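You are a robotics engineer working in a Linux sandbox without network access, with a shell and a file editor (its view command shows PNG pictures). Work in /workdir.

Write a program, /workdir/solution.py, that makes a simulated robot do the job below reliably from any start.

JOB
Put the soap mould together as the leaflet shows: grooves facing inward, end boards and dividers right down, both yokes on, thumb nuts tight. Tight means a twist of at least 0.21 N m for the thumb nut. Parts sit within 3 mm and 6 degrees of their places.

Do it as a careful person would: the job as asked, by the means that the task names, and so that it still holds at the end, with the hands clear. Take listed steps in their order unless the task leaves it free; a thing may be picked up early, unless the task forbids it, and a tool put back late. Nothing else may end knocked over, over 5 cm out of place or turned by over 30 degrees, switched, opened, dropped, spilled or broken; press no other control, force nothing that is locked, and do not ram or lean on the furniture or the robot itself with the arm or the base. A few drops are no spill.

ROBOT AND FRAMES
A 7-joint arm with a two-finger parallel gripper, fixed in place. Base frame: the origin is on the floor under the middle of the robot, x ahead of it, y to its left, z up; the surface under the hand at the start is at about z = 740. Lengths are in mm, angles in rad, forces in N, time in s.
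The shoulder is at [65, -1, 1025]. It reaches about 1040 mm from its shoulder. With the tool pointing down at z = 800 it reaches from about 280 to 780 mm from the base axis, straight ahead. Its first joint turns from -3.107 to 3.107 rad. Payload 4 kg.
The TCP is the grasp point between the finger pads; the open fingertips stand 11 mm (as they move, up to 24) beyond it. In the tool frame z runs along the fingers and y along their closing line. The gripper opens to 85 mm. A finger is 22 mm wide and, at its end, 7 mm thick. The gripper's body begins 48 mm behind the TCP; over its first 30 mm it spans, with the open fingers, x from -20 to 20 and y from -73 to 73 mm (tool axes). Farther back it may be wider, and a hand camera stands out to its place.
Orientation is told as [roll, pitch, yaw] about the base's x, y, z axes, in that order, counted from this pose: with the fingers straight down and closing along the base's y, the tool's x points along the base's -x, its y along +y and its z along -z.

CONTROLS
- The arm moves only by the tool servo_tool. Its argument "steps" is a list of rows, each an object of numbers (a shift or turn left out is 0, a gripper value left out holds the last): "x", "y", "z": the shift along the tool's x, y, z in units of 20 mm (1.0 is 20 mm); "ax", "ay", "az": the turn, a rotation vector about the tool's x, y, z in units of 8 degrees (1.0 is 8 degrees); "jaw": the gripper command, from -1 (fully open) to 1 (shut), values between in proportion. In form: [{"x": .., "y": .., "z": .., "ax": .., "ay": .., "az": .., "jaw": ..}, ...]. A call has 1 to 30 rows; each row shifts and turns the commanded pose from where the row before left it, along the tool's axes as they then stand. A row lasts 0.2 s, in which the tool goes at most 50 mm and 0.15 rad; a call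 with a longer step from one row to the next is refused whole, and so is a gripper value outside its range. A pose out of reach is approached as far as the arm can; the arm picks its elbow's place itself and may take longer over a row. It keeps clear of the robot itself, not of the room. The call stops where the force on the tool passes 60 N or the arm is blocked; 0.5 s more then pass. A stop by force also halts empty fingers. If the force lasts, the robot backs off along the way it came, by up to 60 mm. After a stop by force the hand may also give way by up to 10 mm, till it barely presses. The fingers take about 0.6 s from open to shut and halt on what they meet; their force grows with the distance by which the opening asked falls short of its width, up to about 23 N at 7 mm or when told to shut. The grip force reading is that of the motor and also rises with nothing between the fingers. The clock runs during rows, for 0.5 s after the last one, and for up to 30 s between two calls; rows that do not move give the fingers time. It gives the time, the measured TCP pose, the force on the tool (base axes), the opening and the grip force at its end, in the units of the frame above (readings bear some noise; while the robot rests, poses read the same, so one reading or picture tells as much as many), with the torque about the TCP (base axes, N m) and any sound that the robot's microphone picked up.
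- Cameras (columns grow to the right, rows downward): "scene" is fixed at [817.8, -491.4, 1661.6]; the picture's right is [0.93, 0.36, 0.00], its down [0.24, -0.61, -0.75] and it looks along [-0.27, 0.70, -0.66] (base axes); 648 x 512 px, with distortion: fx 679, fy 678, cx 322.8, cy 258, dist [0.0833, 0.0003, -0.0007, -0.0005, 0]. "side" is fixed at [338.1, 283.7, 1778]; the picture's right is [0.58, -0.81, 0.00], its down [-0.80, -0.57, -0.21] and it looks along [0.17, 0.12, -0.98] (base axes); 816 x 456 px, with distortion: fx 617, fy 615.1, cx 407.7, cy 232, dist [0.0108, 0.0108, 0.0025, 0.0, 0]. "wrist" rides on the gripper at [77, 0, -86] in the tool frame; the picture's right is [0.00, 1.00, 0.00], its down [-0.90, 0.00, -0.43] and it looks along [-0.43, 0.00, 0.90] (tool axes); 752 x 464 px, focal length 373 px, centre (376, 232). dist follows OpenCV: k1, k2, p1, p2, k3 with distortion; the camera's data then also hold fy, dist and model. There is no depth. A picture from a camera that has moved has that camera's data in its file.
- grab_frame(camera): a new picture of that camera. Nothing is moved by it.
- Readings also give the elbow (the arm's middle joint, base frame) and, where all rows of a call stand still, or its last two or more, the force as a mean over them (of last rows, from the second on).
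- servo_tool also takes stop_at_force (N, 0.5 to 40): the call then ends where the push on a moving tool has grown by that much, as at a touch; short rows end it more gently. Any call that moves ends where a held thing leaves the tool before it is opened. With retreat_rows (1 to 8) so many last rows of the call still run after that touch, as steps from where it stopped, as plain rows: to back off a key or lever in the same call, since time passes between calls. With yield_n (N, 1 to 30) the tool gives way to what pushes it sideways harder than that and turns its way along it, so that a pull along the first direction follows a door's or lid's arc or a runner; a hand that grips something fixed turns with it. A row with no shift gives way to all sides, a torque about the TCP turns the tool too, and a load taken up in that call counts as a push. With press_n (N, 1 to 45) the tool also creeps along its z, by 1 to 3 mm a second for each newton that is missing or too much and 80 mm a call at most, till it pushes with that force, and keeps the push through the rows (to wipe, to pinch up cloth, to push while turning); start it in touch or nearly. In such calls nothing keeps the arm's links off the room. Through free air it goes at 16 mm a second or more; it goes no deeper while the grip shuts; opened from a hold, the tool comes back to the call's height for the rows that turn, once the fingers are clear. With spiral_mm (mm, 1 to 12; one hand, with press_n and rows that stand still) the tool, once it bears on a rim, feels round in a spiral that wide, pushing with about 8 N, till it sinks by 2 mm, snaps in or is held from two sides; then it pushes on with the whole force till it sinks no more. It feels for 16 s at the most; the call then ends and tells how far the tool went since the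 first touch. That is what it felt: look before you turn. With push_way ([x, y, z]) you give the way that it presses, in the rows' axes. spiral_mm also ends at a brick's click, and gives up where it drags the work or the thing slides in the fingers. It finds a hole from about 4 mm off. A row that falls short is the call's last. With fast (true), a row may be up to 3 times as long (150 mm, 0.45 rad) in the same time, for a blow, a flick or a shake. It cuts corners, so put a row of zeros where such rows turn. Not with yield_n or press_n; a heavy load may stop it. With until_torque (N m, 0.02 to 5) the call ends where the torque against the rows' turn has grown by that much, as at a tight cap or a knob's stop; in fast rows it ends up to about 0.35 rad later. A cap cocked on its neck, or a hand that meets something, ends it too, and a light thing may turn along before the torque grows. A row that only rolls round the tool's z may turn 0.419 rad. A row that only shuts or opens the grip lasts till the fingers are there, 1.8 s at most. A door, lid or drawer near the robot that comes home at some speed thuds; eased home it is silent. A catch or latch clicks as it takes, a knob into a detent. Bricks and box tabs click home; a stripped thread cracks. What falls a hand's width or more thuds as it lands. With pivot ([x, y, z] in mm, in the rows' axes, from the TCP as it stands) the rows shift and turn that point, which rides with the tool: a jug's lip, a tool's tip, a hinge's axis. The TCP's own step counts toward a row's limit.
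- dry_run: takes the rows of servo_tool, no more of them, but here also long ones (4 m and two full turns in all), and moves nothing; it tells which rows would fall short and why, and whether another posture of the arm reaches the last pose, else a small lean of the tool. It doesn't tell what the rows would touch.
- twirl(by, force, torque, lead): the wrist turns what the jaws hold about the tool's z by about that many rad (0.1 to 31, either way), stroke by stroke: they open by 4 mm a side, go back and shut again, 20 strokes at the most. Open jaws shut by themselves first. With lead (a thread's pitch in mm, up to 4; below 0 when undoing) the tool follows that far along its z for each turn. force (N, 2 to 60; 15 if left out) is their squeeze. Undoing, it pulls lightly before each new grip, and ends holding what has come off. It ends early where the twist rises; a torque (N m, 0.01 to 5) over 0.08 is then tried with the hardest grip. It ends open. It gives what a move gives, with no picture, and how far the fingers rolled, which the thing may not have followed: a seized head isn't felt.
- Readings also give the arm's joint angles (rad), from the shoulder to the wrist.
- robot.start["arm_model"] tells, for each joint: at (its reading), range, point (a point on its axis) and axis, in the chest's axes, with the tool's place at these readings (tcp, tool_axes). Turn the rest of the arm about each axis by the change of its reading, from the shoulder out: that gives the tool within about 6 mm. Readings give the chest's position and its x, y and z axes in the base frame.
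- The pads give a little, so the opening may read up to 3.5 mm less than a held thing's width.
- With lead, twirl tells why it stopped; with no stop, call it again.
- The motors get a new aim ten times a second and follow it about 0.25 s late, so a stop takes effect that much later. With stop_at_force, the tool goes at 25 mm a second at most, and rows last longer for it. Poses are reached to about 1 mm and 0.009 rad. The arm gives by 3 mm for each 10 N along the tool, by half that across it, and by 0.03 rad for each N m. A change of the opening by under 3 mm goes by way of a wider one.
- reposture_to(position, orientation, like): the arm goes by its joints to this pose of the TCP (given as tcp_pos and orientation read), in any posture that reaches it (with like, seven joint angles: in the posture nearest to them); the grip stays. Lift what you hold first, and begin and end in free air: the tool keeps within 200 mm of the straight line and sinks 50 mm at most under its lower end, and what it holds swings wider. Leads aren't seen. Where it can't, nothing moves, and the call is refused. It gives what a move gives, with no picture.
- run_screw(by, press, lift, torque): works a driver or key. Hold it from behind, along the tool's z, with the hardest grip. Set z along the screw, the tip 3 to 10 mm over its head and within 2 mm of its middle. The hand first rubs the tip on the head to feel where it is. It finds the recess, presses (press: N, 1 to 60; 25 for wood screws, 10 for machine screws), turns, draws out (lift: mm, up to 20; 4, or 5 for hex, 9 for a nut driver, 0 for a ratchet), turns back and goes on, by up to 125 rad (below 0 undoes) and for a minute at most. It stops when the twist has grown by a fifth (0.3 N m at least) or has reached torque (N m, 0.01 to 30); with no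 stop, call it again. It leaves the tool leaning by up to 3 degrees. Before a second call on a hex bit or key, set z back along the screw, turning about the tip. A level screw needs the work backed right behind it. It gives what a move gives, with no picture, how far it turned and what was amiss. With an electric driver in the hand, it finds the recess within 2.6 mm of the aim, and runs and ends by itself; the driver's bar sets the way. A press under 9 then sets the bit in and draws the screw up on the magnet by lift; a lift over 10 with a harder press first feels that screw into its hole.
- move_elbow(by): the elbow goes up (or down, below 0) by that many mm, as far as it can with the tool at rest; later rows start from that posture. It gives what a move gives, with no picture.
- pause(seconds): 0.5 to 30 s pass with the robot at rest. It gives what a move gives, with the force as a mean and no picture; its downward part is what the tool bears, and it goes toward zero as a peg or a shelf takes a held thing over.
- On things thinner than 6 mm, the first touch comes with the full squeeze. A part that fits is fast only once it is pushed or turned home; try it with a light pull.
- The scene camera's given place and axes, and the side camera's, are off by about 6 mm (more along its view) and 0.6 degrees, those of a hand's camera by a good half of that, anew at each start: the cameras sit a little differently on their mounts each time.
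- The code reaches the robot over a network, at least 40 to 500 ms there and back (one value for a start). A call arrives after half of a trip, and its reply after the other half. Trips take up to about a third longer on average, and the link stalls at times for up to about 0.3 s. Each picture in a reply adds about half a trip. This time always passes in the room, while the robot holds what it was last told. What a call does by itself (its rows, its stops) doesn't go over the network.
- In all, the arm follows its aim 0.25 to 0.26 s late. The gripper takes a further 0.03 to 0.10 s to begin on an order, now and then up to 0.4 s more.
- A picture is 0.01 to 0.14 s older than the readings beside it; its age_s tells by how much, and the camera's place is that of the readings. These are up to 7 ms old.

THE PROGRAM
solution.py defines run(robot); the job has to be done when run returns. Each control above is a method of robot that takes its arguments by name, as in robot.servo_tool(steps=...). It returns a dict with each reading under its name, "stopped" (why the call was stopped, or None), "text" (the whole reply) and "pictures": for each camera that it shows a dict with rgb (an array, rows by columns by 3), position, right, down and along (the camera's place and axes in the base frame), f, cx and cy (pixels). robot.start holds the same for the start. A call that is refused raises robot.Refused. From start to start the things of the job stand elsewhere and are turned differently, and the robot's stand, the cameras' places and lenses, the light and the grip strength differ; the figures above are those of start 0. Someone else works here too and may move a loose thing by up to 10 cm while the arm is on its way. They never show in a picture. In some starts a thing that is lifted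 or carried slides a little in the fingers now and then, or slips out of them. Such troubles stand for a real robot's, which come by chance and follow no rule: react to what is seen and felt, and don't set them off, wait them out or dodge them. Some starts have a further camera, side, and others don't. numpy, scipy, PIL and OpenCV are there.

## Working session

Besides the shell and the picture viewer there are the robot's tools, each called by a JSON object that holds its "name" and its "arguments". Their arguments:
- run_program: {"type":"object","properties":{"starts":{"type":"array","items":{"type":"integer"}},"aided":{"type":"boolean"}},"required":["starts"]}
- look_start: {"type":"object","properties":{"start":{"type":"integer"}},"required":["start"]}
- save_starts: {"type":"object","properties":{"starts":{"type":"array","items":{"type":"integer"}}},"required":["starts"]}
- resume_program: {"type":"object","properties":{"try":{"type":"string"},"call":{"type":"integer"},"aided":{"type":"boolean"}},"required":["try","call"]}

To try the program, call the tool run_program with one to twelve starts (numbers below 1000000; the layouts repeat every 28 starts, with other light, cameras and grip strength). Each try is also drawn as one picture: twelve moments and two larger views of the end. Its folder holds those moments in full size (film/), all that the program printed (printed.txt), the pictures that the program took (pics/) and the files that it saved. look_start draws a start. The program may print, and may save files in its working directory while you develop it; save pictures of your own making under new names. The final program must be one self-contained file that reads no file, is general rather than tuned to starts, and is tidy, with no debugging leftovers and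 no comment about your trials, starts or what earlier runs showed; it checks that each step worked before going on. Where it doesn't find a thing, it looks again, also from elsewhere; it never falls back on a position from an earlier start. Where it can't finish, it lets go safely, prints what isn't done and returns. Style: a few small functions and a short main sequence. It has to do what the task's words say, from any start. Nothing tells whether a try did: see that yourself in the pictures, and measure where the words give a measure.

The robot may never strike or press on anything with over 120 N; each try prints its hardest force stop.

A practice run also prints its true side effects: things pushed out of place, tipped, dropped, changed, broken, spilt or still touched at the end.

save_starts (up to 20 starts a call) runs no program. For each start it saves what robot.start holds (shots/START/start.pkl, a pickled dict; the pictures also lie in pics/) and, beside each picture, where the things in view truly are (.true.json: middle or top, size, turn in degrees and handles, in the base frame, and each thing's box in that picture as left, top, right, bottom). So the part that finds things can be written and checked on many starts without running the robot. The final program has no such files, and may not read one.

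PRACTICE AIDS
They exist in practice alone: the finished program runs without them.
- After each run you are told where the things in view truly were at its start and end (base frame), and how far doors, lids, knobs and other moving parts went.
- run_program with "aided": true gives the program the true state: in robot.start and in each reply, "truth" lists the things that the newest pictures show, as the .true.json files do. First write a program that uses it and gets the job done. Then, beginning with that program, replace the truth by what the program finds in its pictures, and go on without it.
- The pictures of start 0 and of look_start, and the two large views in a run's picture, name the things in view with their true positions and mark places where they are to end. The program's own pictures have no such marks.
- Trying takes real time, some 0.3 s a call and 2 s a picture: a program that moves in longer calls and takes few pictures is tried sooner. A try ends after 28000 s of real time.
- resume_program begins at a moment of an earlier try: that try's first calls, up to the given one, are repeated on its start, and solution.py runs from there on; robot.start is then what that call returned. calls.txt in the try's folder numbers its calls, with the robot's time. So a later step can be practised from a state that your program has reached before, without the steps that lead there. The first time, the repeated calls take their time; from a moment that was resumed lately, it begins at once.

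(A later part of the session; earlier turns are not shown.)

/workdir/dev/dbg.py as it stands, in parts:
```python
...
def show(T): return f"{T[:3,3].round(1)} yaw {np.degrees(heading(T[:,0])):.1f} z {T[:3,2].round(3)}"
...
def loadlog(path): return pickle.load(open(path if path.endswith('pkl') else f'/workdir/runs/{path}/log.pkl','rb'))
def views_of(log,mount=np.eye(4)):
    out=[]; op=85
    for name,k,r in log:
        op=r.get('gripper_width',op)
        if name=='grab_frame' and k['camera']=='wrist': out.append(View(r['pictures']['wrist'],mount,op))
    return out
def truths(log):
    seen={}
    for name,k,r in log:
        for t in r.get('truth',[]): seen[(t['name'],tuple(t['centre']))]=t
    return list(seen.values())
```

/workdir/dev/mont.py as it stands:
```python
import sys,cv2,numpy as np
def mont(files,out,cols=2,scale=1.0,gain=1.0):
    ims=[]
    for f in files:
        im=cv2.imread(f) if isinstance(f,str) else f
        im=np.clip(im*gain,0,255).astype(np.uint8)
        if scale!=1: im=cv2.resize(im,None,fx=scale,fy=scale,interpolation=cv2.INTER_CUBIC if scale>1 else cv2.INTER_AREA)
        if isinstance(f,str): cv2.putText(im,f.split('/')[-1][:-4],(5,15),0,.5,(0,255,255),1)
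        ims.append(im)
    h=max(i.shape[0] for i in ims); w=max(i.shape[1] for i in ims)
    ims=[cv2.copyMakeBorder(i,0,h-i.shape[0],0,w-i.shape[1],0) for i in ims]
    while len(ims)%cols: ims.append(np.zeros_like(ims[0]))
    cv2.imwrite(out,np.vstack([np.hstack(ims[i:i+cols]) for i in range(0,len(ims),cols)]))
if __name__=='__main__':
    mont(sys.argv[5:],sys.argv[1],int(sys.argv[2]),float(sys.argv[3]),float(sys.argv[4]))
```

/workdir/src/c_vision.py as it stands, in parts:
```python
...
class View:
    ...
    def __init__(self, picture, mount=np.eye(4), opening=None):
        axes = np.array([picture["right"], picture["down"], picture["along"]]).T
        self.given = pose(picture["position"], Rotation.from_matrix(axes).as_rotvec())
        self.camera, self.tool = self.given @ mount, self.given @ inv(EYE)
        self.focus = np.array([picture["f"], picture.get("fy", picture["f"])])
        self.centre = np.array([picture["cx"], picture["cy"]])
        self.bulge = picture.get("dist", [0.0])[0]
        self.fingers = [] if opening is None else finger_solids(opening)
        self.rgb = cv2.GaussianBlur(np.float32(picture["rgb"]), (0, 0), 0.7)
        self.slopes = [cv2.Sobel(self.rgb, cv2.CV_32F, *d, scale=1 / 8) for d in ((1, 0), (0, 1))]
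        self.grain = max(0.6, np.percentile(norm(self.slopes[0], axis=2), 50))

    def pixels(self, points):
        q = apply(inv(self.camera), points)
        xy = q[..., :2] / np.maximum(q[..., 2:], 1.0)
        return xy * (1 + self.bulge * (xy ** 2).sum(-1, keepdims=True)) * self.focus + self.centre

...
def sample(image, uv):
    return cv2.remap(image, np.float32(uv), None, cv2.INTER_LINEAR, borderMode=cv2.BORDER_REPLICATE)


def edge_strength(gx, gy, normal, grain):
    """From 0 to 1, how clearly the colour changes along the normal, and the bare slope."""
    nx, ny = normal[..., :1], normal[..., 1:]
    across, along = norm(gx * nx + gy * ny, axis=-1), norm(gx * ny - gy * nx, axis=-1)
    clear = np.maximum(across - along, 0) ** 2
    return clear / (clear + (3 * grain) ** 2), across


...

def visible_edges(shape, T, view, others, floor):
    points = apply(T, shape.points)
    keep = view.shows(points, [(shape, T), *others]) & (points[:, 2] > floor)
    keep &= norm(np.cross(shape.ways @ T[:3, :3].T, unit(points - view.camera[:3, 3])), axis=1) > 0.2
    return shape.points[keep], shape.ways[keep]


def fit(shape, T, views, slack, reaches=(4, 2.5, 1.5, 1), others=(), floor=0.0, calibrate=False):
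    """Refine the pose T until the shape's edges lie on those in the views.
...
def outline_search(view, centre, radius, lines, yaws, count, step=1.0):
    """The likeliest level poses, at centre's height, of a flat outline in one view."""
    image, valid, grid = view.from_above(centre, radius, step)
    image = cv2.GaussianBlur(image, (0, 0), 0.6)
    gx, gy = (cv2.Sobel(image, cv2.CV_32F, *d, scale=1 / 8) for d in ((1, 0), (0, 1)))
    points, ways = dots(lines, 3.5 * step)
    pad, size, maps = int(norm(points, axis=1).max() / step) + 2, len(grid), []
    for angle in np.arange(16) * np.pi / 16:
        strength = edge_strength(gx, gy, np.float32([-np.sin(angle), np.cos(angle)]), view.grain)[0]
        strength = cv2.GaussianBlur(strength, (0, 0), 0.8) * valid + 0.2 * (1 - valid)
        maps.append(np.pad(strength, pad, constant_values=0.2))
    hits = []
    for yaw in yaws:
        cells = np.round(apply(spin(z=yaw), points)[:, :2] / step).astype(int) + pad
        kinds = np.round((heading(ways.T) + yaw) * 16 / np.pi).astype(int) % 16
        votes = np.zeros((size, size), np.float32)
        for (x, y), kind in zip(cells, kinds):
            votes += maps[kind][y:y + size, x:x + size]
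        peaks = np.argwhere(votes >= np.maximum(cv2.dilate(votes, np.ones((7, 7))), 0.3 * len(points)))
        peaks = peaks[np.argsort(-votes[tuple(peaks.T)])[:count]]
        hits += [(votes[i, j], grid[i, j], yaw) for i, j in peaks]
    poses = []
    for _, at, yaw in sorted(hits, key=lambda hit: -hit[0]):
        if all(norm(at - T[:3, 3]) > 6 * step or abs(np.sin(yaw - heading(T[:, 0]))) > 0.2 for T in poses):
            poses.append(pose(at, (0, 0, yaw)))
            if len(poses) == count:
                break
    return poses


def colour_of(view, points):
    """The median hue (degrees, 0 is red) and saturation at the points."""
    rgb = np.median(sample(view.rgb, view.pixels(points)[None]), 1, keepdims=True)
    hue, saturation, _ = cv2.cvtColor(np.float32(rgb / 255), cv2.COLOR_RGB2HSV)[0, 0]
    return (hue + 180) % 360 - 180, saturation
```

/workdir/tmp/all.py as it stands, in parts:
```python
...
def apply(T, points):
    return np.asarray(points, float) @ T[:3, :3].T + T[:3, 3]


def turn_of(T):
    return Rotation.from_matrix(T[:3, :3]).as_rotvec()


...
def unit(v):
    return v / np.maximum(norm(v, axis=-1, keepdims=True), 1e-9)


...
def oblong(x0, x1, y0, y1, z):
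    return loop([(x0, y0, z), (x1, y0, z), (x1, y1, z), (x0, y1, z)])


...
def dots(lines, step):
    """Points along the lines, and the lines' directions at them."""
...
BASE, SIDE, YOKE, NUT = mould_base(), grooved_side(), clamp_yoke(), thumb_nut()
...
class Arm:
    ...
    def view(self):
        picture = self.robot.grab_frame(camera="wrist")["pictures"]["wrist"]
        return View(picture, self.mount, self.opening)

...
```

View /workdir/tmp/m.png

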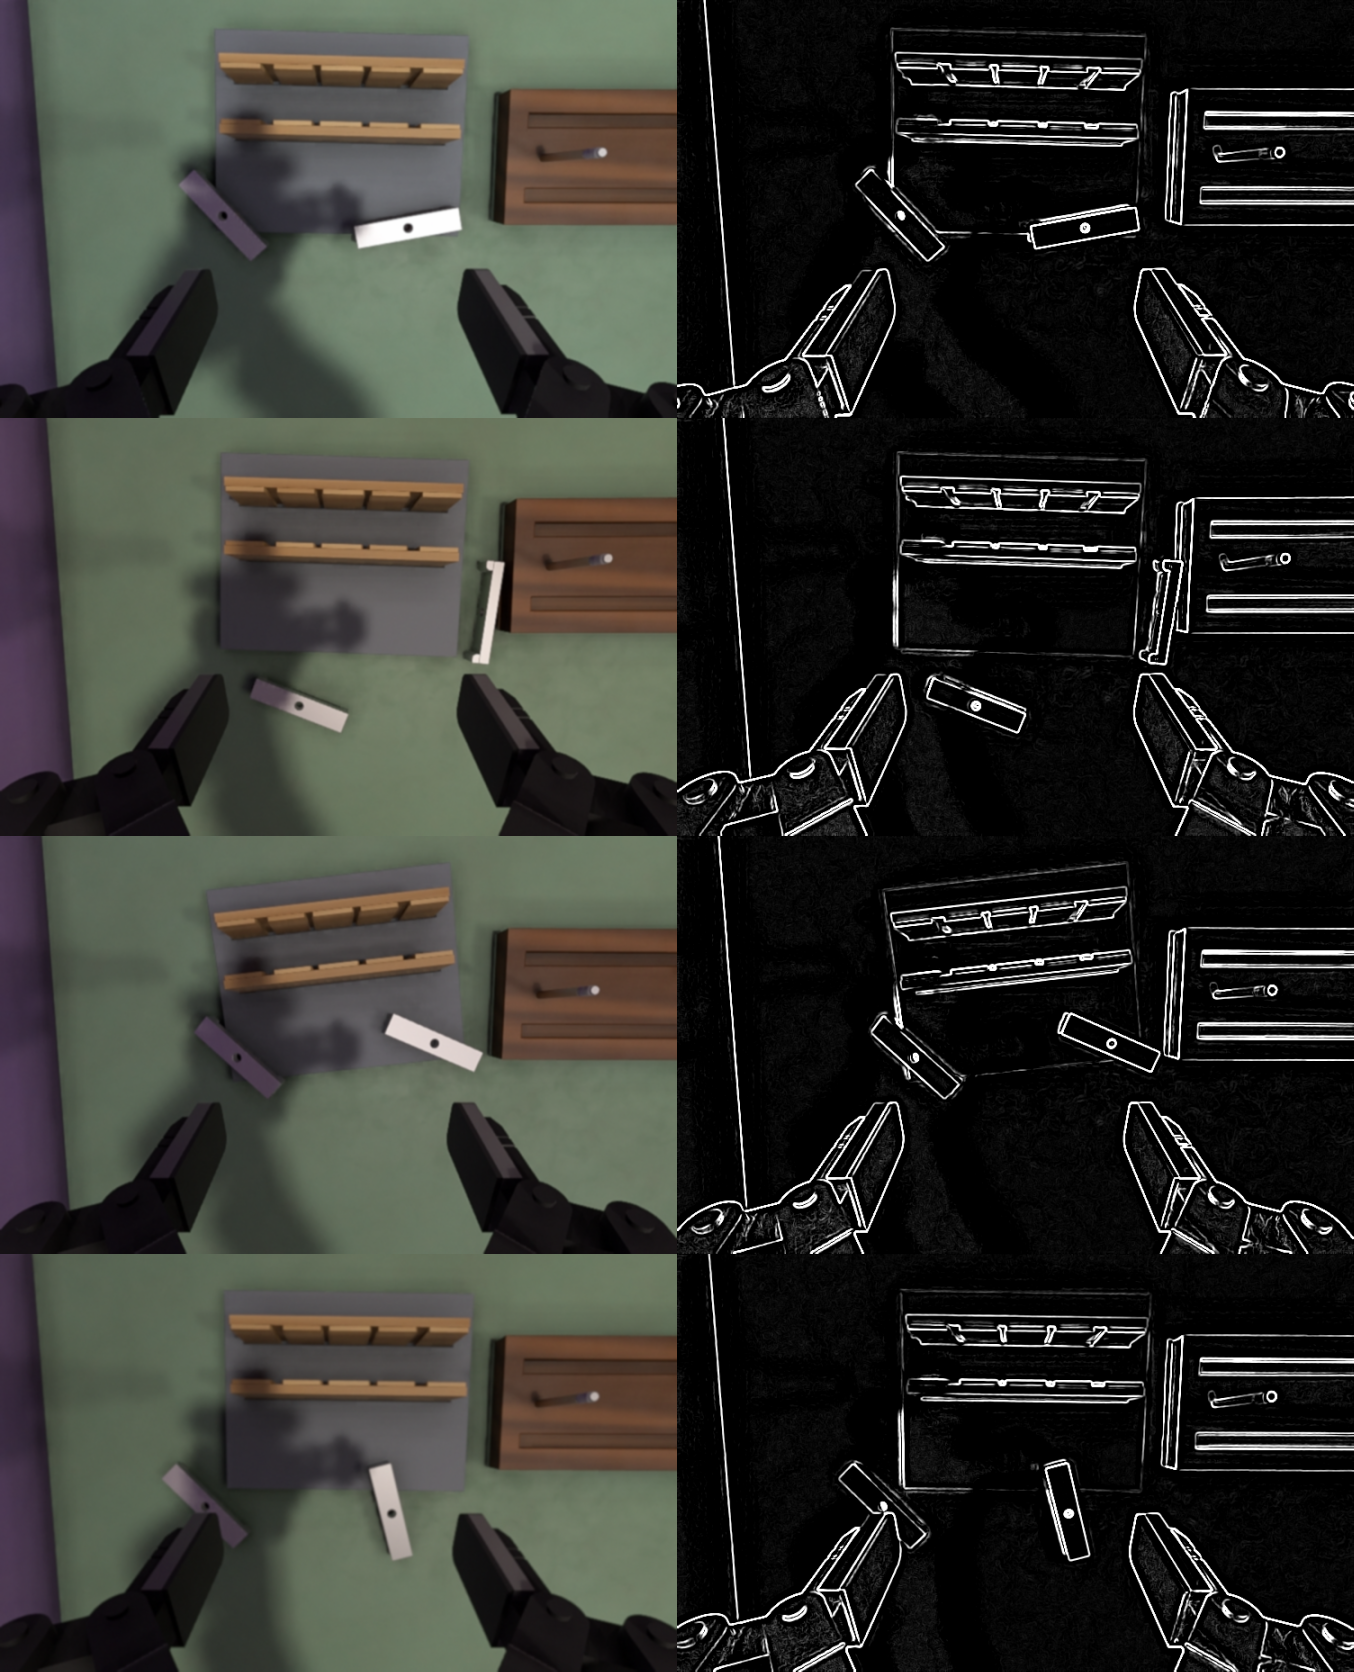

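```bash
cd /workdir; python3 - <<'E'
s=open('src/c_vision.py').read()
a=s.index('def edge_strength'); b=s.index('def visible_edges')
s=s[:a]+'''def slopes_of(image, blur=0.0):
    image = cv2.GaussianBlur(image, (0, 0), blur) if blur else image
    return [cv2.Sobel(image, cv2.CV_32F, *d, scale=1 / 8) for d in ((1, 0), (0, 1))]


def clearness(contrast, half):
    """From 0 to 1, with 0.5 at the contrast `half`."""
    square = np.maximum(contrast, 0) ** 2
    return square / (square + half ** 2)


def match_edges(view, points, ways, reach):
    """For each model point: the edge's normal in the picture, the px to the likeliest edge, its clearness."""
    uv = view.pixels(points)
    along = unit(view.pixels(points + 0.1 * ways) - uv)[:, None]
    normal = along[..., ::-1] * [-1, 1]
    offsets = np.arange(-2 * reach - 3.5, 2 * reach + 3.6, 0.5)
    spots = uv[:, None] + offsets[:, None] * normal
    gx, gy = (sum(sample(g, spots + k * along) for k in (-1, 1)) / 2 for g in view.slopes)
    slope, askew = (norm(gx * n[..., :1] + gy * n[..., 1:], axis=-1) for n in (normal, along))
    a, b, c = slope[:, 5:-7], slope[:, 6:-6], slope[:, 7:-5]
    where = offsets[6:-6] + 0.25 * np.clip((a - c) / np.minimum(a - 2 * b + c, -1e-6), -1, 1)
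    rise = b - np.maximum(np.minimum(slope[:, :-12], slope[:, 12:]), askew[:, 6:-6])    # shadows are soft
    strength = clearness(rise / (sample(view.rgb, spots[:, 6:-6]).mean(-1) + 25), 0.025) * (b >= a) * (b > c)
    best = np.arange(len(uv)), np.argmax(strength * b ** 0.3 * np.exp(-0.5 * (where / reach) ** 2), 1)
    return normal[:, 0], where[best], strength[best]


'''+s[b:]
s=s.replace('''        self.slopes = [cv2.Sobel(self.rgb, cv2.CV_32F, *d, scale=1 / 8) for d in ((1, 0), (0, 1))]
        self.grain = max(0.6, np.percentile(norm(self.slopes[0], axis=2), 50))
''','''        self.slopes = slopes_of(self.rgb)
''')
a=s.index('    image = cv2.GaussianBlur(image, (0, 0), 0.6)'); b=s.index('    hits = []')
s=s[:a]+'''    (gx, gy), soft = slopes_of(np.log(image + 12)), slopes_of(np.log(image + 12), 3)
    steep = np.sqrt((gx * gx + gy * gy).sum(-1)) + 1e-6
    sharp = clearness(steep - 1.3 * np.sqrt(np.square(soft).sum((0, -1))), 0.035)
    points, ways = dots(lines, 3.5 * step)
    pad, size, maps = int(norm(points, axis=1).max() / step) + 2, len(grid), []
    for angle in np.arange(16) * np.pi / 16:
        square = norm(gy * np.float32(np.cos(angle)) - gx * np.float32(np.sin(angle)), axis=-1) / steep
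        strength = cv2.GaussianBlur(sharp * square ** 12, (0, 0), 0.7) * valid + 0.2 * (1 - valid)
        maps.append(np.pad(strength, pad, constant_values=0.2))
'''+s[b:]
open('src/c_vision.py','w').write(s)
E
cat > dev/t3.py <<'E'
from dbg import *
cal={}
for s in (1,3,7,8,9,11,12,17,20,23,24,27):
    log=loadlog(f'006_start{s}'); V=views_of(log); tr=truths(log)
    b=[t for t in tr if t['name']=='mould base'][0]
    t=time.time()
    c=outline_search(V[0],np.array(b['centre'][:2]+[770.])+[20,-15,0],150,oblong(-125,125,-65,65,0),np.radians(np.arange(0,180,1.5)),2,2.)
    T,sc=fit(BASE,c[0],V[:4],[10,10,1,1e-4,1e-4,.05],(12,8,5,3,2,1,1),calibrate=True)
    m=inv(V[1].given)@V[1].camera; cal[s]=(m,T)
    print(s,round(time.time()-t,2),b['centre'],c[0][:2,3],show(T),round(sc,2),m[:3,3],turn_of(m)*100,np.round(colour_of(V[0],apply(T,np.mgrid[-100:100:20,-50:51:20,0:1].reshape(3,-1).T)),2))
pickle.dump(cal,open('/workdir/tmp/cal.pkl','wb'))
E
cd dev; python3 t3.py
```

```text
1 0.44 [643.0, 38.0, 791.0] [641.  41.] [643.1  38.3 770.8] yaw 90.0 z [ 0. -0.  1.] 0.88 [ 0.44 -3.12  2.42] [-0.06  0.45 -0.24] [15.91  0.52]
3 0.43 [482.0, -357.0, 791.0] [ 482. -354.] [ 481.6 -356.4  769.9] yaw 44.8 z [-0. -0.  1.] 0.85 [ 0.21 -0.26  4.33] [0.27 0.4  0.27] [18.81  0.47]
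7 0.43 [411.0, -428.0, 791.0] [ 411. -431.] [ 411.1 -427.4  770.7] yaw 44.8 z [-0. -0.  1.] 0.85 [ 0.03  3.37 -2.36] [ 0.33 -0.95  0.53] [20.06  0.52]
8 0.44 [446.0, -392.0, 791.0] [ 446. -395.] [ 446.1 -392.7  770.7] yaw 45.0 z [0. 0. 1.] 0.88 [-1.79  0.28 -0.63] [-0.19 -0.02 -0.08] [20.24  0.46]
9 0.44 [340.0, -499.0, 791.0] [ 342. -496.] [ 339.9 -498.5  770.7] yaw 45.1 z [-0. -0.  1.] 0.85 [-0.99  0.02  2.74] [0.2  1.02 0.1 ] [19.   0.5]
11 0.45 [411.0, -428.0, 791.0] [ 413. -427.] [ 410.9 -427.6  770.8] yaw 44.8 z [ 0. -0.  1.] 0.86 [ 0.36 -0.34 -3.03] [-0.57  0.33 -0.49] [19.91  0.5 ]
12 0.46 [517.0, -392.0, 791.0] [ 517. -397.] [ 516.8 -392.6  770.4] yaw 44.9 z [-0. -0.  1.] 0.87 [ 0.01  1.03 -1.23] [-0.44 -0.82  0.26] [22.7   0.43]
17 0.44 [446.0, -463.0, 791.0] [ 446. -462.] [ 445.7 -463.4  770.4] yaw 45.1 z [0. 0. 1.] 0.87 [ 0.34 -2.03 -6.24] [-0.36  0.38 -0.27] [18.36  0.49]
20 0.44 [411.0, -428.0, 791.0] [ 413. -427.] [ 410.9 -428.1  770.5] yaw 44.8 z [-0.  0.  1.] 0.88 [ 0.26 -2.05 -0.32] [-0.73  0.58  0.3 ] [20.    0.48]
23 0.44 [375.0, -463.0, 791.0] [ 379. -460.] [ 375.8 -462.5  771.3] yaw 45.1 z [ 0. -0.  1.] 0.86 [ 1.09 -1.95  2.93] [-0.74  0.47 -0.32] [19.44  0.44]
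24 0.44 [517.0, -392.0, 791.0] [ 513. -395.] [ 516.9 -392.6  770.6] yaw 44.6 z [ 0. -0.  1.] 0.88 [-4.11 -0.15 -3.58] [0.24 0.   0.46] [20.74  0.54]
27 0.43 [411.0, -428.0, 791.0] [ 413. -429.] [ 410.5 -428.2  770.2] yaw 44.7 z [0. 0. 1.] 0.85 [ 0.64  1.22 -1.25] [-0.46  0.02  0.03] [20.63  0.5 ]
```

```bash
cd /workdir; ls; ls src dev tmp runs; cat src/a_geometry.py src/b_shapes.py
```

```text
dev
pics
runs
shots
solution.py
src
start0
tmp
dev:
build.sh
dbg.py
ex1.py
ex2.py
ex3.py
ex4.py
g1.py
g2.py
g3.py
g4.py
geo.py
lib0.py
mont.py
rec.py
t1.py
t2.py
t3.py

runs:
003_start0
004_start25
005_start25
006_start1
006_start11
006_start12
006_start17
006_start20
006_start23
006_start24
006_start27
006_start3
006_start7
006_start8
006_start9

src:
a_geometry.py
b_shapes.py
c_vision.py
d_arm.py

tmp:
all.py
cal.pkl
cal25.pkl
lay.py
leaf.png
m.png
scene_0.png
scene_18.png
scene_27.png
scene_9.png
"""Put the soap mould together: sides, end boards, dividers, yokes, thumb nuts.

Parts are found by fitting edge models to the hand camera's pictures and set in by feel.
Lengths are in mm, angles in rad, forces in N. A pose is a 4 x 4 matrix in the base frame.
"""
import itertools

import cv2
import numpy as np
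from numpy.linalg import inv, norm
from scipy.spatial.transform import Rotation

UP = np.array([0.0, 0.0, 1.0])
BENCH = 740.0                    # height of the bench top
RACK = BENCH + 12                # height of the boards that hold the wooden parts
SLOT_Y, SLOT_DEPTH = 36.0, 8.0   # the mould's frame lies in the middle of the base's top face
END_X, DIVIDER_X, STUD_X = 64.1, 21.5, 90.0
STUD_TOP = 72.0
WALL = 55.0                      # height of sides, end boards and dividers
PITCH = 1.25                     # of the studs' thread


class Trouble(Exception):
    """A step did not work."""


# ---------------------------------------------------------------- poses

def pose(at=(0, 0, 0), turn=(0, 0, 0)):
    T = np.eye(4)
    T[:3, :3], T[:3, 3] = cv2.Rodrigues(np.array(turn, float))[0], at
    return T


def shift(x=0.0, y=0.0, z=0.0):
    return pose((x, y, z))


def spin(x=0.0, y=0.0, z=0.0):
    return pose(turn=(x, y, z))


def placed(T, at):
    """The attitude of T at another point."""
    return shift(*(np.asarray(at) - T[:3, 3])) @ T


def apply(T, points):
    return np.asarray(points, float) @ T[:3, :3].T + T[:3, 3]


def turn_of(T):
    return Rotation.from_matrix(T[:3, :3]).as_rotvec()


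def heading(v):
    return np.arctan2(v[1], v[0])


def tilt_of(T):
    return np.arccos(np.clip(T[2, 2], -1, 1))


def wrap(angle):
    return (angle + np.pi) % (2 * np.pi) - np.pi


def unit(v):
    return v / np.maximum(norm(v, axis=-1, keepdims=True), 1e-9)


# ---------------------------------------------------------------- models of the parts

def loop(corners):
    return list(zip(corners, corners[1:] + corners[:1]))


def oblong(x0, x1, y0, y1, z):
    return loop([(x0, y0, z), (x1, y0, z), (x1, y1, z), (x0, y1, z)])


def ring(radius, z, sides=16, x=0.0):
    angles = np.arange(sides) * 2 * np.pi / sides
    return loop([(x + radius * np.cos(a), radius * np.sin(a), z) for a in angles])


def cage(lower, upper):
    """Two outlines and the edges between their corners."""
    return lower + upper + [(a[0], b[0]) for a, b in zip(lower, upper)]


def prism(outline, top):
    """The convex solid over an outline, as half-spaces (normals, offsets)."""
    a, b = np.array(outline, float).transpose(1, 0, 2)
    normals = unit(np.cross(b - a, UP))
    return np.vstack([normals, UP, -UP]), np.r_[(normals * a).sum(1), top, -a[0, 2]]


def block(x0, x1, y0, y1, z0, z1):
    return prism(oblong(x0, x1, y0, y1, z0), z1)


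def dots(lines, step):
    """Points along the lines, and the lines' directions at them."""
    points, ways = [], []
    for a, b in np.array(lines, float):
        count = max(1, round(norm(b - a) / step))
        points += [a + (b - a) * (i + 0.5) / count for i in range(count)]
        ways += [unit(b - a)] * count
    return np.array(points), np.array(ways)


class Shape:
    """A part's edges and convex solids. Its frame lies in the middle of its top face."""

    def __init__(self, name, size, lines, solids, step):
        self.name, self.size, self.solids = name, np.array(size, float), solids
        self.points, self.ways = dots(lines, step)
        self.middle = np.array([0, 0, -self.size[2] / 2])


def plate(name, length, width, height, step):
    x, y = length / 2, width / 2
    lines = cage(oblong(-x, x, -y, y, -height), oblong(-x, x, -y, y, 0))
    return Shape(name, (length, width, height), lines, [block(-x, x, -y, y, -height, 0)], step)


def mould_base():
    lines, solids = oblong(-125, 125, -65, 65, 0) + [], [block(-125, 125, -65, 65, -30, 0)]
    for sign in (-1, 1):
        lines += ring(3, STUD_TOP, 12, sign * STUD_X)
        solids.append(prism(ring(4, 0, 8, sign * STUD_X), STUD_TOP))
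    return Shape("mould base", (250, 130, 30), lines, solids, 3)


def grooved_side():
    """The grooves face +y."""
    lines = cage(oblong(-105, 105, -6, 2, -WALL), oblong(-105, 105, -6, 2, 0))
    solids = [block(-105, 105, -6, 2, -WALL, 0)]
    cuts = [-105, -END_X - 4.4, -END_X + 4.4, -DIVIDER_X - 2.4, -DIVIDER_X + 2.4]
    cuts += [-x for x in cuts[::-1]]
    for a, b in zip(cuts[::2], cuts[1::2]):
        lines += oblong(a + 1.5, b - 1.5, 2, 6, 0)[1:] + [((a, 6, -WALL), (b, 6, -WALL))]
        lines += [((x, 6, -WALL), (x, 6, -4)) for x in (a, b)]
        solids += [block(a, b, 2, 6, -WALL, -3), block(a + 1.5, b - 1.5, 2, 6, -WALL, 0)]
    return Shape("grooved side", (210, 12, WALL), lines, solids, 2.5)


def clamp_yoke():
    lines = cage(oblong(-52, 52, -11, 11, -10), oblong(-52, 52, -11, 11, 0)) + ring(5, 0) + ring(5, -10)
    solids = [block(-52, 52, -11, 11, -10, 0)]
    for a, b in ((-52, -43), (43, 52)):
        feet = oblong(a, b, -11, 11, -17)
        lines += feet + [(p, (*p[:2], -10)) for p, _ in feet]
        solids.append(block(a, b, -11, 11, -17, -10))
    return Shape("clamp yoke", (104, 22, 17), lines, solids, 2)


def thumb_nut():
    lines = cage(ring(15, -11, 10), ring(15, 0, 10)) + ring(4.5, 0) + ring(8, -15) + ring(4.5, -15)
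    solids = [prism(ring(15, -11, 10), 0), prism(ring(8, -15), -11)]
    return Shape("thumb nut", (30, 28.5, 15), lines, solids, 1.5)


BASE, SIDE, YOKE, NUT = mould_base(), grooved_side(), clamp_yoke(), thumb_nut()
END, DIVIDER = plate("end board", 67, 8, WALL, 1.5), plate("divider", 67, 4, WALL, 1.5)


def reach_of_tips(opening):
    """How far the fingertips stand beyond the TCP; they swing on links of 57 mm."""
    return np.sqrt(57.15 ** 2 - (opening / 2 - 5.4) ** 2) - 32.5


def finger_solids(opening):
    tip, y = reach_of_tips(opening), opening / 2
    boxes = [(12, y, y + 9, tip - 40, tip + 1), (20, y + 3, y + 36, -70, tip - 34)]
    return [block(-x, x, *sorted((s * a, s * b)), z0, z1) for x, a, b, z0, z1 in boxes for s in (-1, 1)]


def hidden(points, eye, solids):
    """Which points the solids hide from the eye."""
    out = np.zeros(len(points), bool)
    for normals, offsets in solids:
        room, rate = offsets - 0.15 - points @ normals.T, (eye - points) @ normals.T
        t = room / np.where(np.abs(rate) < 1e-9, 1e-9, rate)
        out |= np.where(rate < 0, t, 0).max(1) < np.where(rate >= 0, t, 1).min(1)
    return out
```

```bash
cd /workdir; cat src/c_vision.py src/d_arm.py; cat dev/build.sh dev/rec.py dev/dbg.py
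```

```text
# ---------------------------------------------------------------- pictures

EYE = shift(76.8, 0, -86.7) @ spin(y=-0.4445) @ spin(z=np.pi / 2)    # the hand camera in the tool frame


class View:
    """A picture with its camera. `mount` corrects the camera's given pose."""

    def __init__(self, picture, mount=np.eye(4), opening=None):
        axes = np.array([picture["right"], picture["down"], picture["along"]]).T
        self.given = pose(picture["position"], Rotation.from_matrix(axes).as_rotvec())
        self.camera, self.tool = self.given @ mount, self.given @ inv(EYE)
        self.focus = np.array([picture["f"], picture.get("fy", picture["f"])])
        self.centre = np.array([picture["cx"], picture["cy"]])
        self.bulge = picture.get("dist", [0.0])[0]
        self.fingers = [] if opening is None else finger_solids(opening)
        self.rgb = cv2.GaussianBlur(np.float32(picture["rgb"]), (0, 0), 0.7)
        self.slopes = slopes_of(self.rgb)

    def pixels(self, points):
        q = apply(inv(self.camera), points)
        xy = q[..., :2] / np.maximum(q[..., 2:], 1.0)
        return xy * (1 + self.bulge * (xy ** 2).sum(-1, keepdims=True)) * self.focus + self.centre

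    def shows(self, points, things=(), margin=4):
        """Which points lie in the picture, clear of the fingers and of the things (shape, pose)."""
        uv = self.pixels(points)
        free = ((uv > margin) & (uv < np.array(self.rgb.shape[1::-1]) - margin)).all(1)
        for solids, T in [(self.fingers, self.tool)] + [(s.solids, T) for s, T in things]:
            free &= ~hidden(apply(inv(T), points), apply(inv(T), self.camera[:3, 3]), solids)
        return free

    def from_above(self, centre, radius, step):
        """The picture laid on the level plane through centre (columns: x, rows: y), and where it is valid."""
        ticks = np.arange(-radius, radius, step)
        grid = centre + np.stack([*np.meshgrid(ticks, ticks), np.zeros((len(ticks),) * 2)], -1)
        coarse = grid[::4, ::4]
        valid = np.float32(self.shows(coarse.reshape(-1, 3))).reshape(coarse.shape[:2])
        valid = cv2.erode(cv2.resize(valid, grid.shape[:2]), np.ones((5, 5)))
        return sample(self.rgb, self.pixels(grid)), valid, grid


def sample(image, uv):
    return cv2.remap(image, np.float32(uv), None, cv2.INTER_LINEAR, borderMode=cv2.BORDER_REPLICATE)


def slopes_of(image, blur=0.0):
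    image = cv2.GaussianBlur(image, (0, 0), blur) if blur else image
    return [cv2.Sobel(image, cv2.CV_32F, *d, scale=1 / 8) for d in ((1, 0), (0, 1))]


def clearness(contrast, half):
    """From 0 to 1, with 0.5 at the contrast `half`."""
    square = np.maximum(contrast, 0) ** 2
    return square / (square + half ** 2)


def match_edges(view, points, ways, reach):
    """For each model point: the edge's normal in the picture, the px to the likeliest edge, its clearness."""
    uv = view.pixels(points)
    along = unit(view.pixels(points + 0.1 * ways) - uv)[:, None]
    normal = along[..., ::-1] * [-1, 1]
    offsets = np.arange(-2 * reach - 3.5, 2 * reach + 3.6, 0.5)
    spots = uv[:, None] + offsets[:, None] * normal
    gx, gy = (sum(sample(g, spots + k * along) for k in (-1, 1)) / 2 for g in view.slopes)
    slope, askew = (norm(gx * n[..., :1] + gy * n[..., 1:], axis=-1) for n in (normal, along))
    a, b, c = slope[:, 5:-7], slope[:, 6:-6], slope[:, 7:-5]
    where = offsets[6:-6] + 0.25 * np.clip((a - c) / np.minimum(a - 2 * b + c, -1e-6), -1, 1)
    rise = b - np.maximum(np.minimum(slope[:, :-12], slope[:, 12:]), askew[:, 6:-6])    # shadows are soft
    strength = clearness(rise / (sample(view.rgb, spots[:, 6:-6]).mean(-1) + 25), 0.025) * (b >= a) * (b > c)
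    best = np.arange(len(uv)), np.argmax(strength * b ** 0.3 * np.exp(-0.5 * (where / reach) ** 2), 1)
    return normal[:, 0], where[best], strength[best]


def visible_edges(shape, T, view, others, floor):
    points = apply(T, shape.points)
    keep = view.shows(points, [(shape, T), *others]) & (points[:, 2] > floor)
    keep &= norm(np.cross(shape.ways @ T[:3, :3].T, unit(points - view.camera[:3, 3])), axis=1) > 0.2
    return shape.points[keep], shape.ways[keep]


def fit(shape, T, views, slack, reaches=(4, 2.5, 1.5, 1), others=(), floor=0.0, calibrate=False):
    """Refine the pose T until the shape's edges lie on those in the views.

    slack is how far (3 shifts, 3 turns, in the part's frame) the truth may lie from T. With calibrate the
    camera's mount is refined too. Gives the pose and the share of the visible edges that were found."""
    prior = np.diag(1 / np.r_[slack, [4, 4, 4, 0.01, 0.01, 0.01] if calibrate else [1e-6] * 6] ** 2)
    total, found = np.zeros(12), np.zeros(1)
    for reach in np.repeat(reaches, 2):
        lhs, rhs, found = prior.copy(), -prior @ total, []
        for view in views:
            points, ways = visible_edges(shape, T, view, others, floor)
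            if len(points) < 5:
                continue
            normal, gap, strength = match_edges(view, apply(T, points), ways @ T[:3, :3].T, reach)
            to_camera = inv(view.camera) @ T
            q = apply(to_camera, points)
            g = np.c_[normal, -(normal * q[:, :2]).sum(1) / q[:, 2]] * view.focus[0] / q[:, 2:]
            h = g @ to_camera[:3, :3]
            rows = np.c_[h, np.cross(points, h), -g, -np.cross(q, g)]
            weight = strength / (1 + (1.5 * gap / reach) ** 2) ** 2 / reach ** 2
            lhs, rhs = lhs + rows.T * weight @ rows, rhs + rows.T @ (weight * gap)
            found.append(strength * np.exp(-0.5 * (gap / max(1.0, 0.6 * reach)) ** 2))
        if not found:
            return T, 0.0
        step = np.linalg.solve(lhs, rhs)
        total, T = total + step, T @ pose(step[:3], step[3:6])
        for view in views if calibrate else ():
            view.camera = view.camera @ pose(step[6:9], step[9:])
    found = np.concatenate(found)
    return T, found.sum() / (len(found) + 15)


def outline_search(view, centre, radius, lines, yaws, count, step=1.0):
    """The likeliest level poses, at centre's height, of a flat outline in one view."""
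    image, valid, grid = view.from_above(centre, radius, step)
    (gx, gy), soft = slopes_of(np.log(image + 12)), slopes_of(np.log(image + 12), 3)
    steep = np.sqrt((gx * gx + gy * gy).sum(-1)) + 1e-6
    sharp = clearness(steep - 1.3 * np.sqrt(np.square(soft).sum((0, -1))), 0.035)
    points, ways = dots(lines, 3.5 * step)
    pad, size, maps = int(norm(points, axis=1).max() / step) + 2, len(grid), []
    for angle in np.arange(16) * np.pi / 16:
        square = norm(gy * np.float32(np.cos(angle)) - gx * np.float32(np.sin(angle)), axis=-1) / steep
        strength = cv2.GaussianBlur(sharp * square ** 12, (0, 0), 0.7) * valid + 0.2 * (1 - valid)
        maps.append(np.pad(strength, pad, constant_values=0.2))
    hits = []
    for yaw in yaws:
        cells = np.round(apply(spin(z=yaw), points)[:, :2] / step).astype(int) + pad
        kinds = np.round((heading(ways.T) + yaw) * 16 / np.pi).astype(int) % 16
        votes = np.zeros((size, size), np.float32)
        for (x, y), kind in zip(cells, kinds):
            votes += maps[kind][y:y + size, x:x + size]
        peaks = np.argwhere(votes >= np.maximum(cv2.dilate(votes, np.ones((7, 7))), 0.3 * len(points)))
        peaks = peaks[np.argsort(-votes[tuple(peaks.T)])[:count]]
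        hits += [(votes[i, j], grid[i, j], yaw) for i, j in peaks]
    poses = []
    for _, at, yaw in sorted(hits, key=lambda hit: -hit[0]):
        if all(norm(at - T[:3, 3]) > 6 * step or abs(np.sin(yaw - heading(T[:, 0]))) > 0.2 for T in poses):
            poses.append(pose(at, (0, 0, yaw)))
            if len(poses) == count:
                break
    return poses


def colour_of(view, points):
    """The median hue (degrees, 0 is red) and saturation at the points."""
    rgb = np.median(sample(view.rgb, view.pixels(points)[None]), 1, keepdims=True)
    hue, saturation, _ = cv2.cvtColor(np.float32(rgb / 255), cv2.COLOR_RGB2HSV)[0, 0]
    return (hue + 180) % 360 - 180, saturation


# ---------------------------------------------------------------- the arm

SHOULDER = np.array([60.0, 0.0, 1025.0])
WRIST, STRETCH = 309.5, 722.0    # from the wrist to the TCP; from the shoulder to the wrist at most
DOWN = spin(y=np.pi)             # the tool's attitude at orientation [0, 0, 0]
CLEAR = BENCH + 112              # everything on the bench is lower than this


def hand_pose(at, side, lean=0.0):
    """Fingers down at a point, the camera toward the heading `side`, the wrist leaning away from it."""
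    return pose(at, (0, 0, side + np.pi)) @ DOWN @ spin(y=lean)


def bearing(at):
    return heading(np.asarray(at)[:2] - SHOULDER[:2])


def overreach(T):
    """By how many mm the pose is too far for the arm (below 0: within reach)."""
    arm = T[:3, 3] - WRIST * T[:3, 2] - SHOULDER
    return max(norm(arm) - STRETCH, 300 * (np.arccos(unit(arm) @ T[:3, 2]) + forearm_drop(arm) - 1.98))


def forearm_drop(arm):
    """The angle between the forearm and the line from the shoulder to the wrist, below 0 with the elbow up."""
    return -np.arccos(np.clip((arm @ arm + 314.4 ** 2 - 420.8 ** 2) / (2 * 314.4 * norm(arm)), -1, 1))


def within_reach(T):
    """T, drawn toward the robot as far as need be."""
    for _ in range(100):
        if overreach(T) > 0:
            T = shift(*(3 * unit((SHOULDER - T[:3, 3]) * [1, 1, 0]))) @ T
    return T


def swing_and_roll(T):
    """The tool's lean from straight down, and its camera's heading counted from straight away from the robot."""
    axis = np.cross(-UP, T[:3, 2])
    swing = unit(axis) * np.arctan2(norm(axis), -T[2, 2])
    return swing, wrap(heading((spin(*-swing) @ T)[:, 0]) - bearing(T[:3, 3]))


def path_rows(start, goal, stride):
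    """Rows along a straight line, eased at both ends. The camera never swings past the last joint's stop."""
    (swing0, roll0), (swing1, roll1) = swing_and_roll(start), swing_and_roll(goal)
    way, side = goal[:3, 3] - start[:3, 3], bearing(start[:3, 3]) + roll0
    roll = wrap(bearing(goal[:3, 3]) - bearing(start[:3, 3])) + roll1 - roll0
    count = int(max(norm(way) / stride, (abs(roll) + norm(swing1 - swing0)) / min(0.14, stride / 100))) + 1
    shares = np.r_[0.3, 0.7, np.ones(count - 1), 0.7, 0.3] if count > 1 else np.ones(1)
    rows, last = [], start
    for s in np.cumsum(shares) / shares.sum():
        T = pose(start[:3, 3] + s * way, swing0 + s * (swing1 - swing0)) @ hand_pose((0, 0, 0), side + s * roll)
        step, last = inv(last) @ T, T
        values = np.r_[step[:3, 3] / 20, turn_of(step) / np.radians(8)]
        rows.append(dict(zip(("x", "y", "z", "ax", "ay", "az"), map(float, values))))
    return rows


class Arm:
    """The robot, with its last reading, its commanded pose and its camera's mount."""

    def __init__(self, robot):
        self.robot, self.mount = robot, np.eye(4)
        self.take(robot.start, halted=True)

    def take(self, reading, halted=False):
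        self.reading, self.force = reading, np.array(reading["force"])
        self.opening = reading["gripper_width"]
        self.tool = pose(reading["tcp_pos"], Rotation.from_euler("xyz", reading["orientation"]).as_rotvec()) @ DOWN
        if halted or reading["stopped"]:
            self.aim = self.tool

    def move(self, goal, stride=45.0, rest=0, **options):
        """Go straight to the goal. Tells whether the arm went the whole way."""
        rows = path_rows(self.aim, goal, stride) + [{"x": 0.0}] * rest
        self.aim = goal
        for first in range(0, len(rows), 30):
            self.take(self.robot.servo_tool(steps=rows[first:first + 30], **options))
            if self.reading["stopped"]:
                return False
        return True

    def grip(self, opening):
        """Set the opening; 0 shuts with all the force."""
        self.take(self.robot.servo_tool(steps=[{"jaw": float(np.clip(1 - opening / 42.5, -1, 1))}]))

    def travel(self, goal, height):
        """Go to the goal by way of a TCP height at which the way is free."""
        start = self.aim
        if norm((goal - start)[:2, 3]) > 15 or norm(turn_of(inv(start) @ goal)) > 0.2:
            for T in (start, goal):
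                if T[2, 3] < height - 5:
                    self.move(within_reach(shift(z=height - T[2, 3]) @ T))
        if not self.move(goal, rest=1):
            raise Trouble("the arm was stopped on its way: %s" % self.reading["stopped"])

    def view(self):
        picture = self.robot.grab_frame(camera="wrist")["pictures"]["wrist"]
        return View(picture, self.mount, self.opening)

    def look(self, target, distance, side, lean=0.0):
        """Take a picture of the target from that far, with the camera toward the heading `side`."""
        side = bearing(target) + np.clip(wrap(side - bearing(target)), -2.5, 2.5)
        T = hand_pose((0, 0, 0), side, lean)
        T = shift(*(target - apply(T @ EYE, distance * unit(np.array([0, -0.1, 1]))))) @ T
        self.travel(within_reach(T), CLEAR + 30)
        return self.view()


#!/bin/bash
cd /workdir; cat src/*.py dev/rec.py dev/$1.py > solution.py; python3 -c "import ast;ast.parse(open('solution.py').read())"


# ================= development only
import pickle, traceback
np.set_printoptions(suppress=True, linewidth=170, precision=2)
class Rec:
    def __init__(s, robot): s._r=robot; s.start=robot.start; s.Refused=robot.Refused; s.log=[('start',{},robot.start)]
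    def __getattr__(s, name):
        def call(*a, **k):
            r=getattr(s._r,name)(*a,**k); s.log.append((name,k,r)); return r
        return call
    def save(s): pickle.dump(s.log,open('log.pkl','wb'))
def truth(r,name): return [t for t in r.get('truth',[]) if t['name']==name]
def show(T): return f"{T[:3,3].round(1)} yaw {np.degrees(heading(T[:,0])):.1f} z {T[:3,2].round(3)}"
def brief(r): return ' '.join(f"{k[:5]}={r.get(k)}" for k in ('time','tcp_pos','force','wrist_torque','gripper_width','grip_force','stopped'))
def wrapped(body):
    def run(robot):
        rec=Rec(robot)
        try: body(rec)
        except Exception: traceback.print_exc(file=__import__('sys').stdout)
        finally: rec.save()
    return run
import sys, pickle, glob, time, os
import numpy as np, cv2
np.set_printoptions(suppress=True, linewidth=170, precision=2)
def load(upto='z'):
    src=''.join(open(f).read() for f in sorted(glob.glob('/workdir/src/*.py')) if os.path.basename(f)[0]<=upto)
    g={}; exec(compile(src,'all.py','exec'),g); open('/workdir/tmp/all.py','w').write(src); return g
globals().update({k:v for k,v in load().items() if not k.startswith('__')})
def draw(view, things, scale=2, others=(), floor=0., crop=None, gain=1.3):
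    im=np.clip(view.rgb[...,::-1]*gain,0,255).astype(np.uint8)
    im=cv2.resize(im,None,fx=scale,fy=scale,interpolation=cv2.INTER_CUBIC)
    alluv=[]
    for s,T in things:
        P,_=visible_edges(s,T,view,others,floor)
        if not len(P): continue
        uv=(view.pixels(apply(T,P))+.5)*scale-.5; alluv.append(uv)
        for u in uv: cv2.circle(im,(int(round(u[0]*8)),int(round(u[1]*8))),8,(255,255,0),-1,cv2.LINE_AA,3)
    if crop and alluv:
        c=np.vstack(alluv); c=(c.min(0)+c.max(0))/2
        im=cv2.getRectSubPix(im,crop,(float(round(c[0])),float(round(c[1]))))
    return im
def show(T): return f"{T[:3,3].round(1)} yaw {np.degrees(heading(T[:,0])):.1f} z {T[:3,2].round(3)}"
from mont import mont
def loadlog(path): return pickle.load(open(path if path.endswith('pkl') else f'/workdir/runs/{path}/log.pkl','rb'))
def views_of(log,mount=np.eye(4)):
    out=[]; op=85
    for name,k,r in log:
        op=r.get('gripper_width',op)
        if name=='grab_frame' and k['camera']=='wrist': out.append(View(r['pictures']['wrist'],mount,op))
    return out
def truths(log):
    seen={}
    for name,k,r in log:
        for t in r.get('truth',[]): seen[(t['name'],tuple(t['centre']))]=t
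    return list(seen.values())
```

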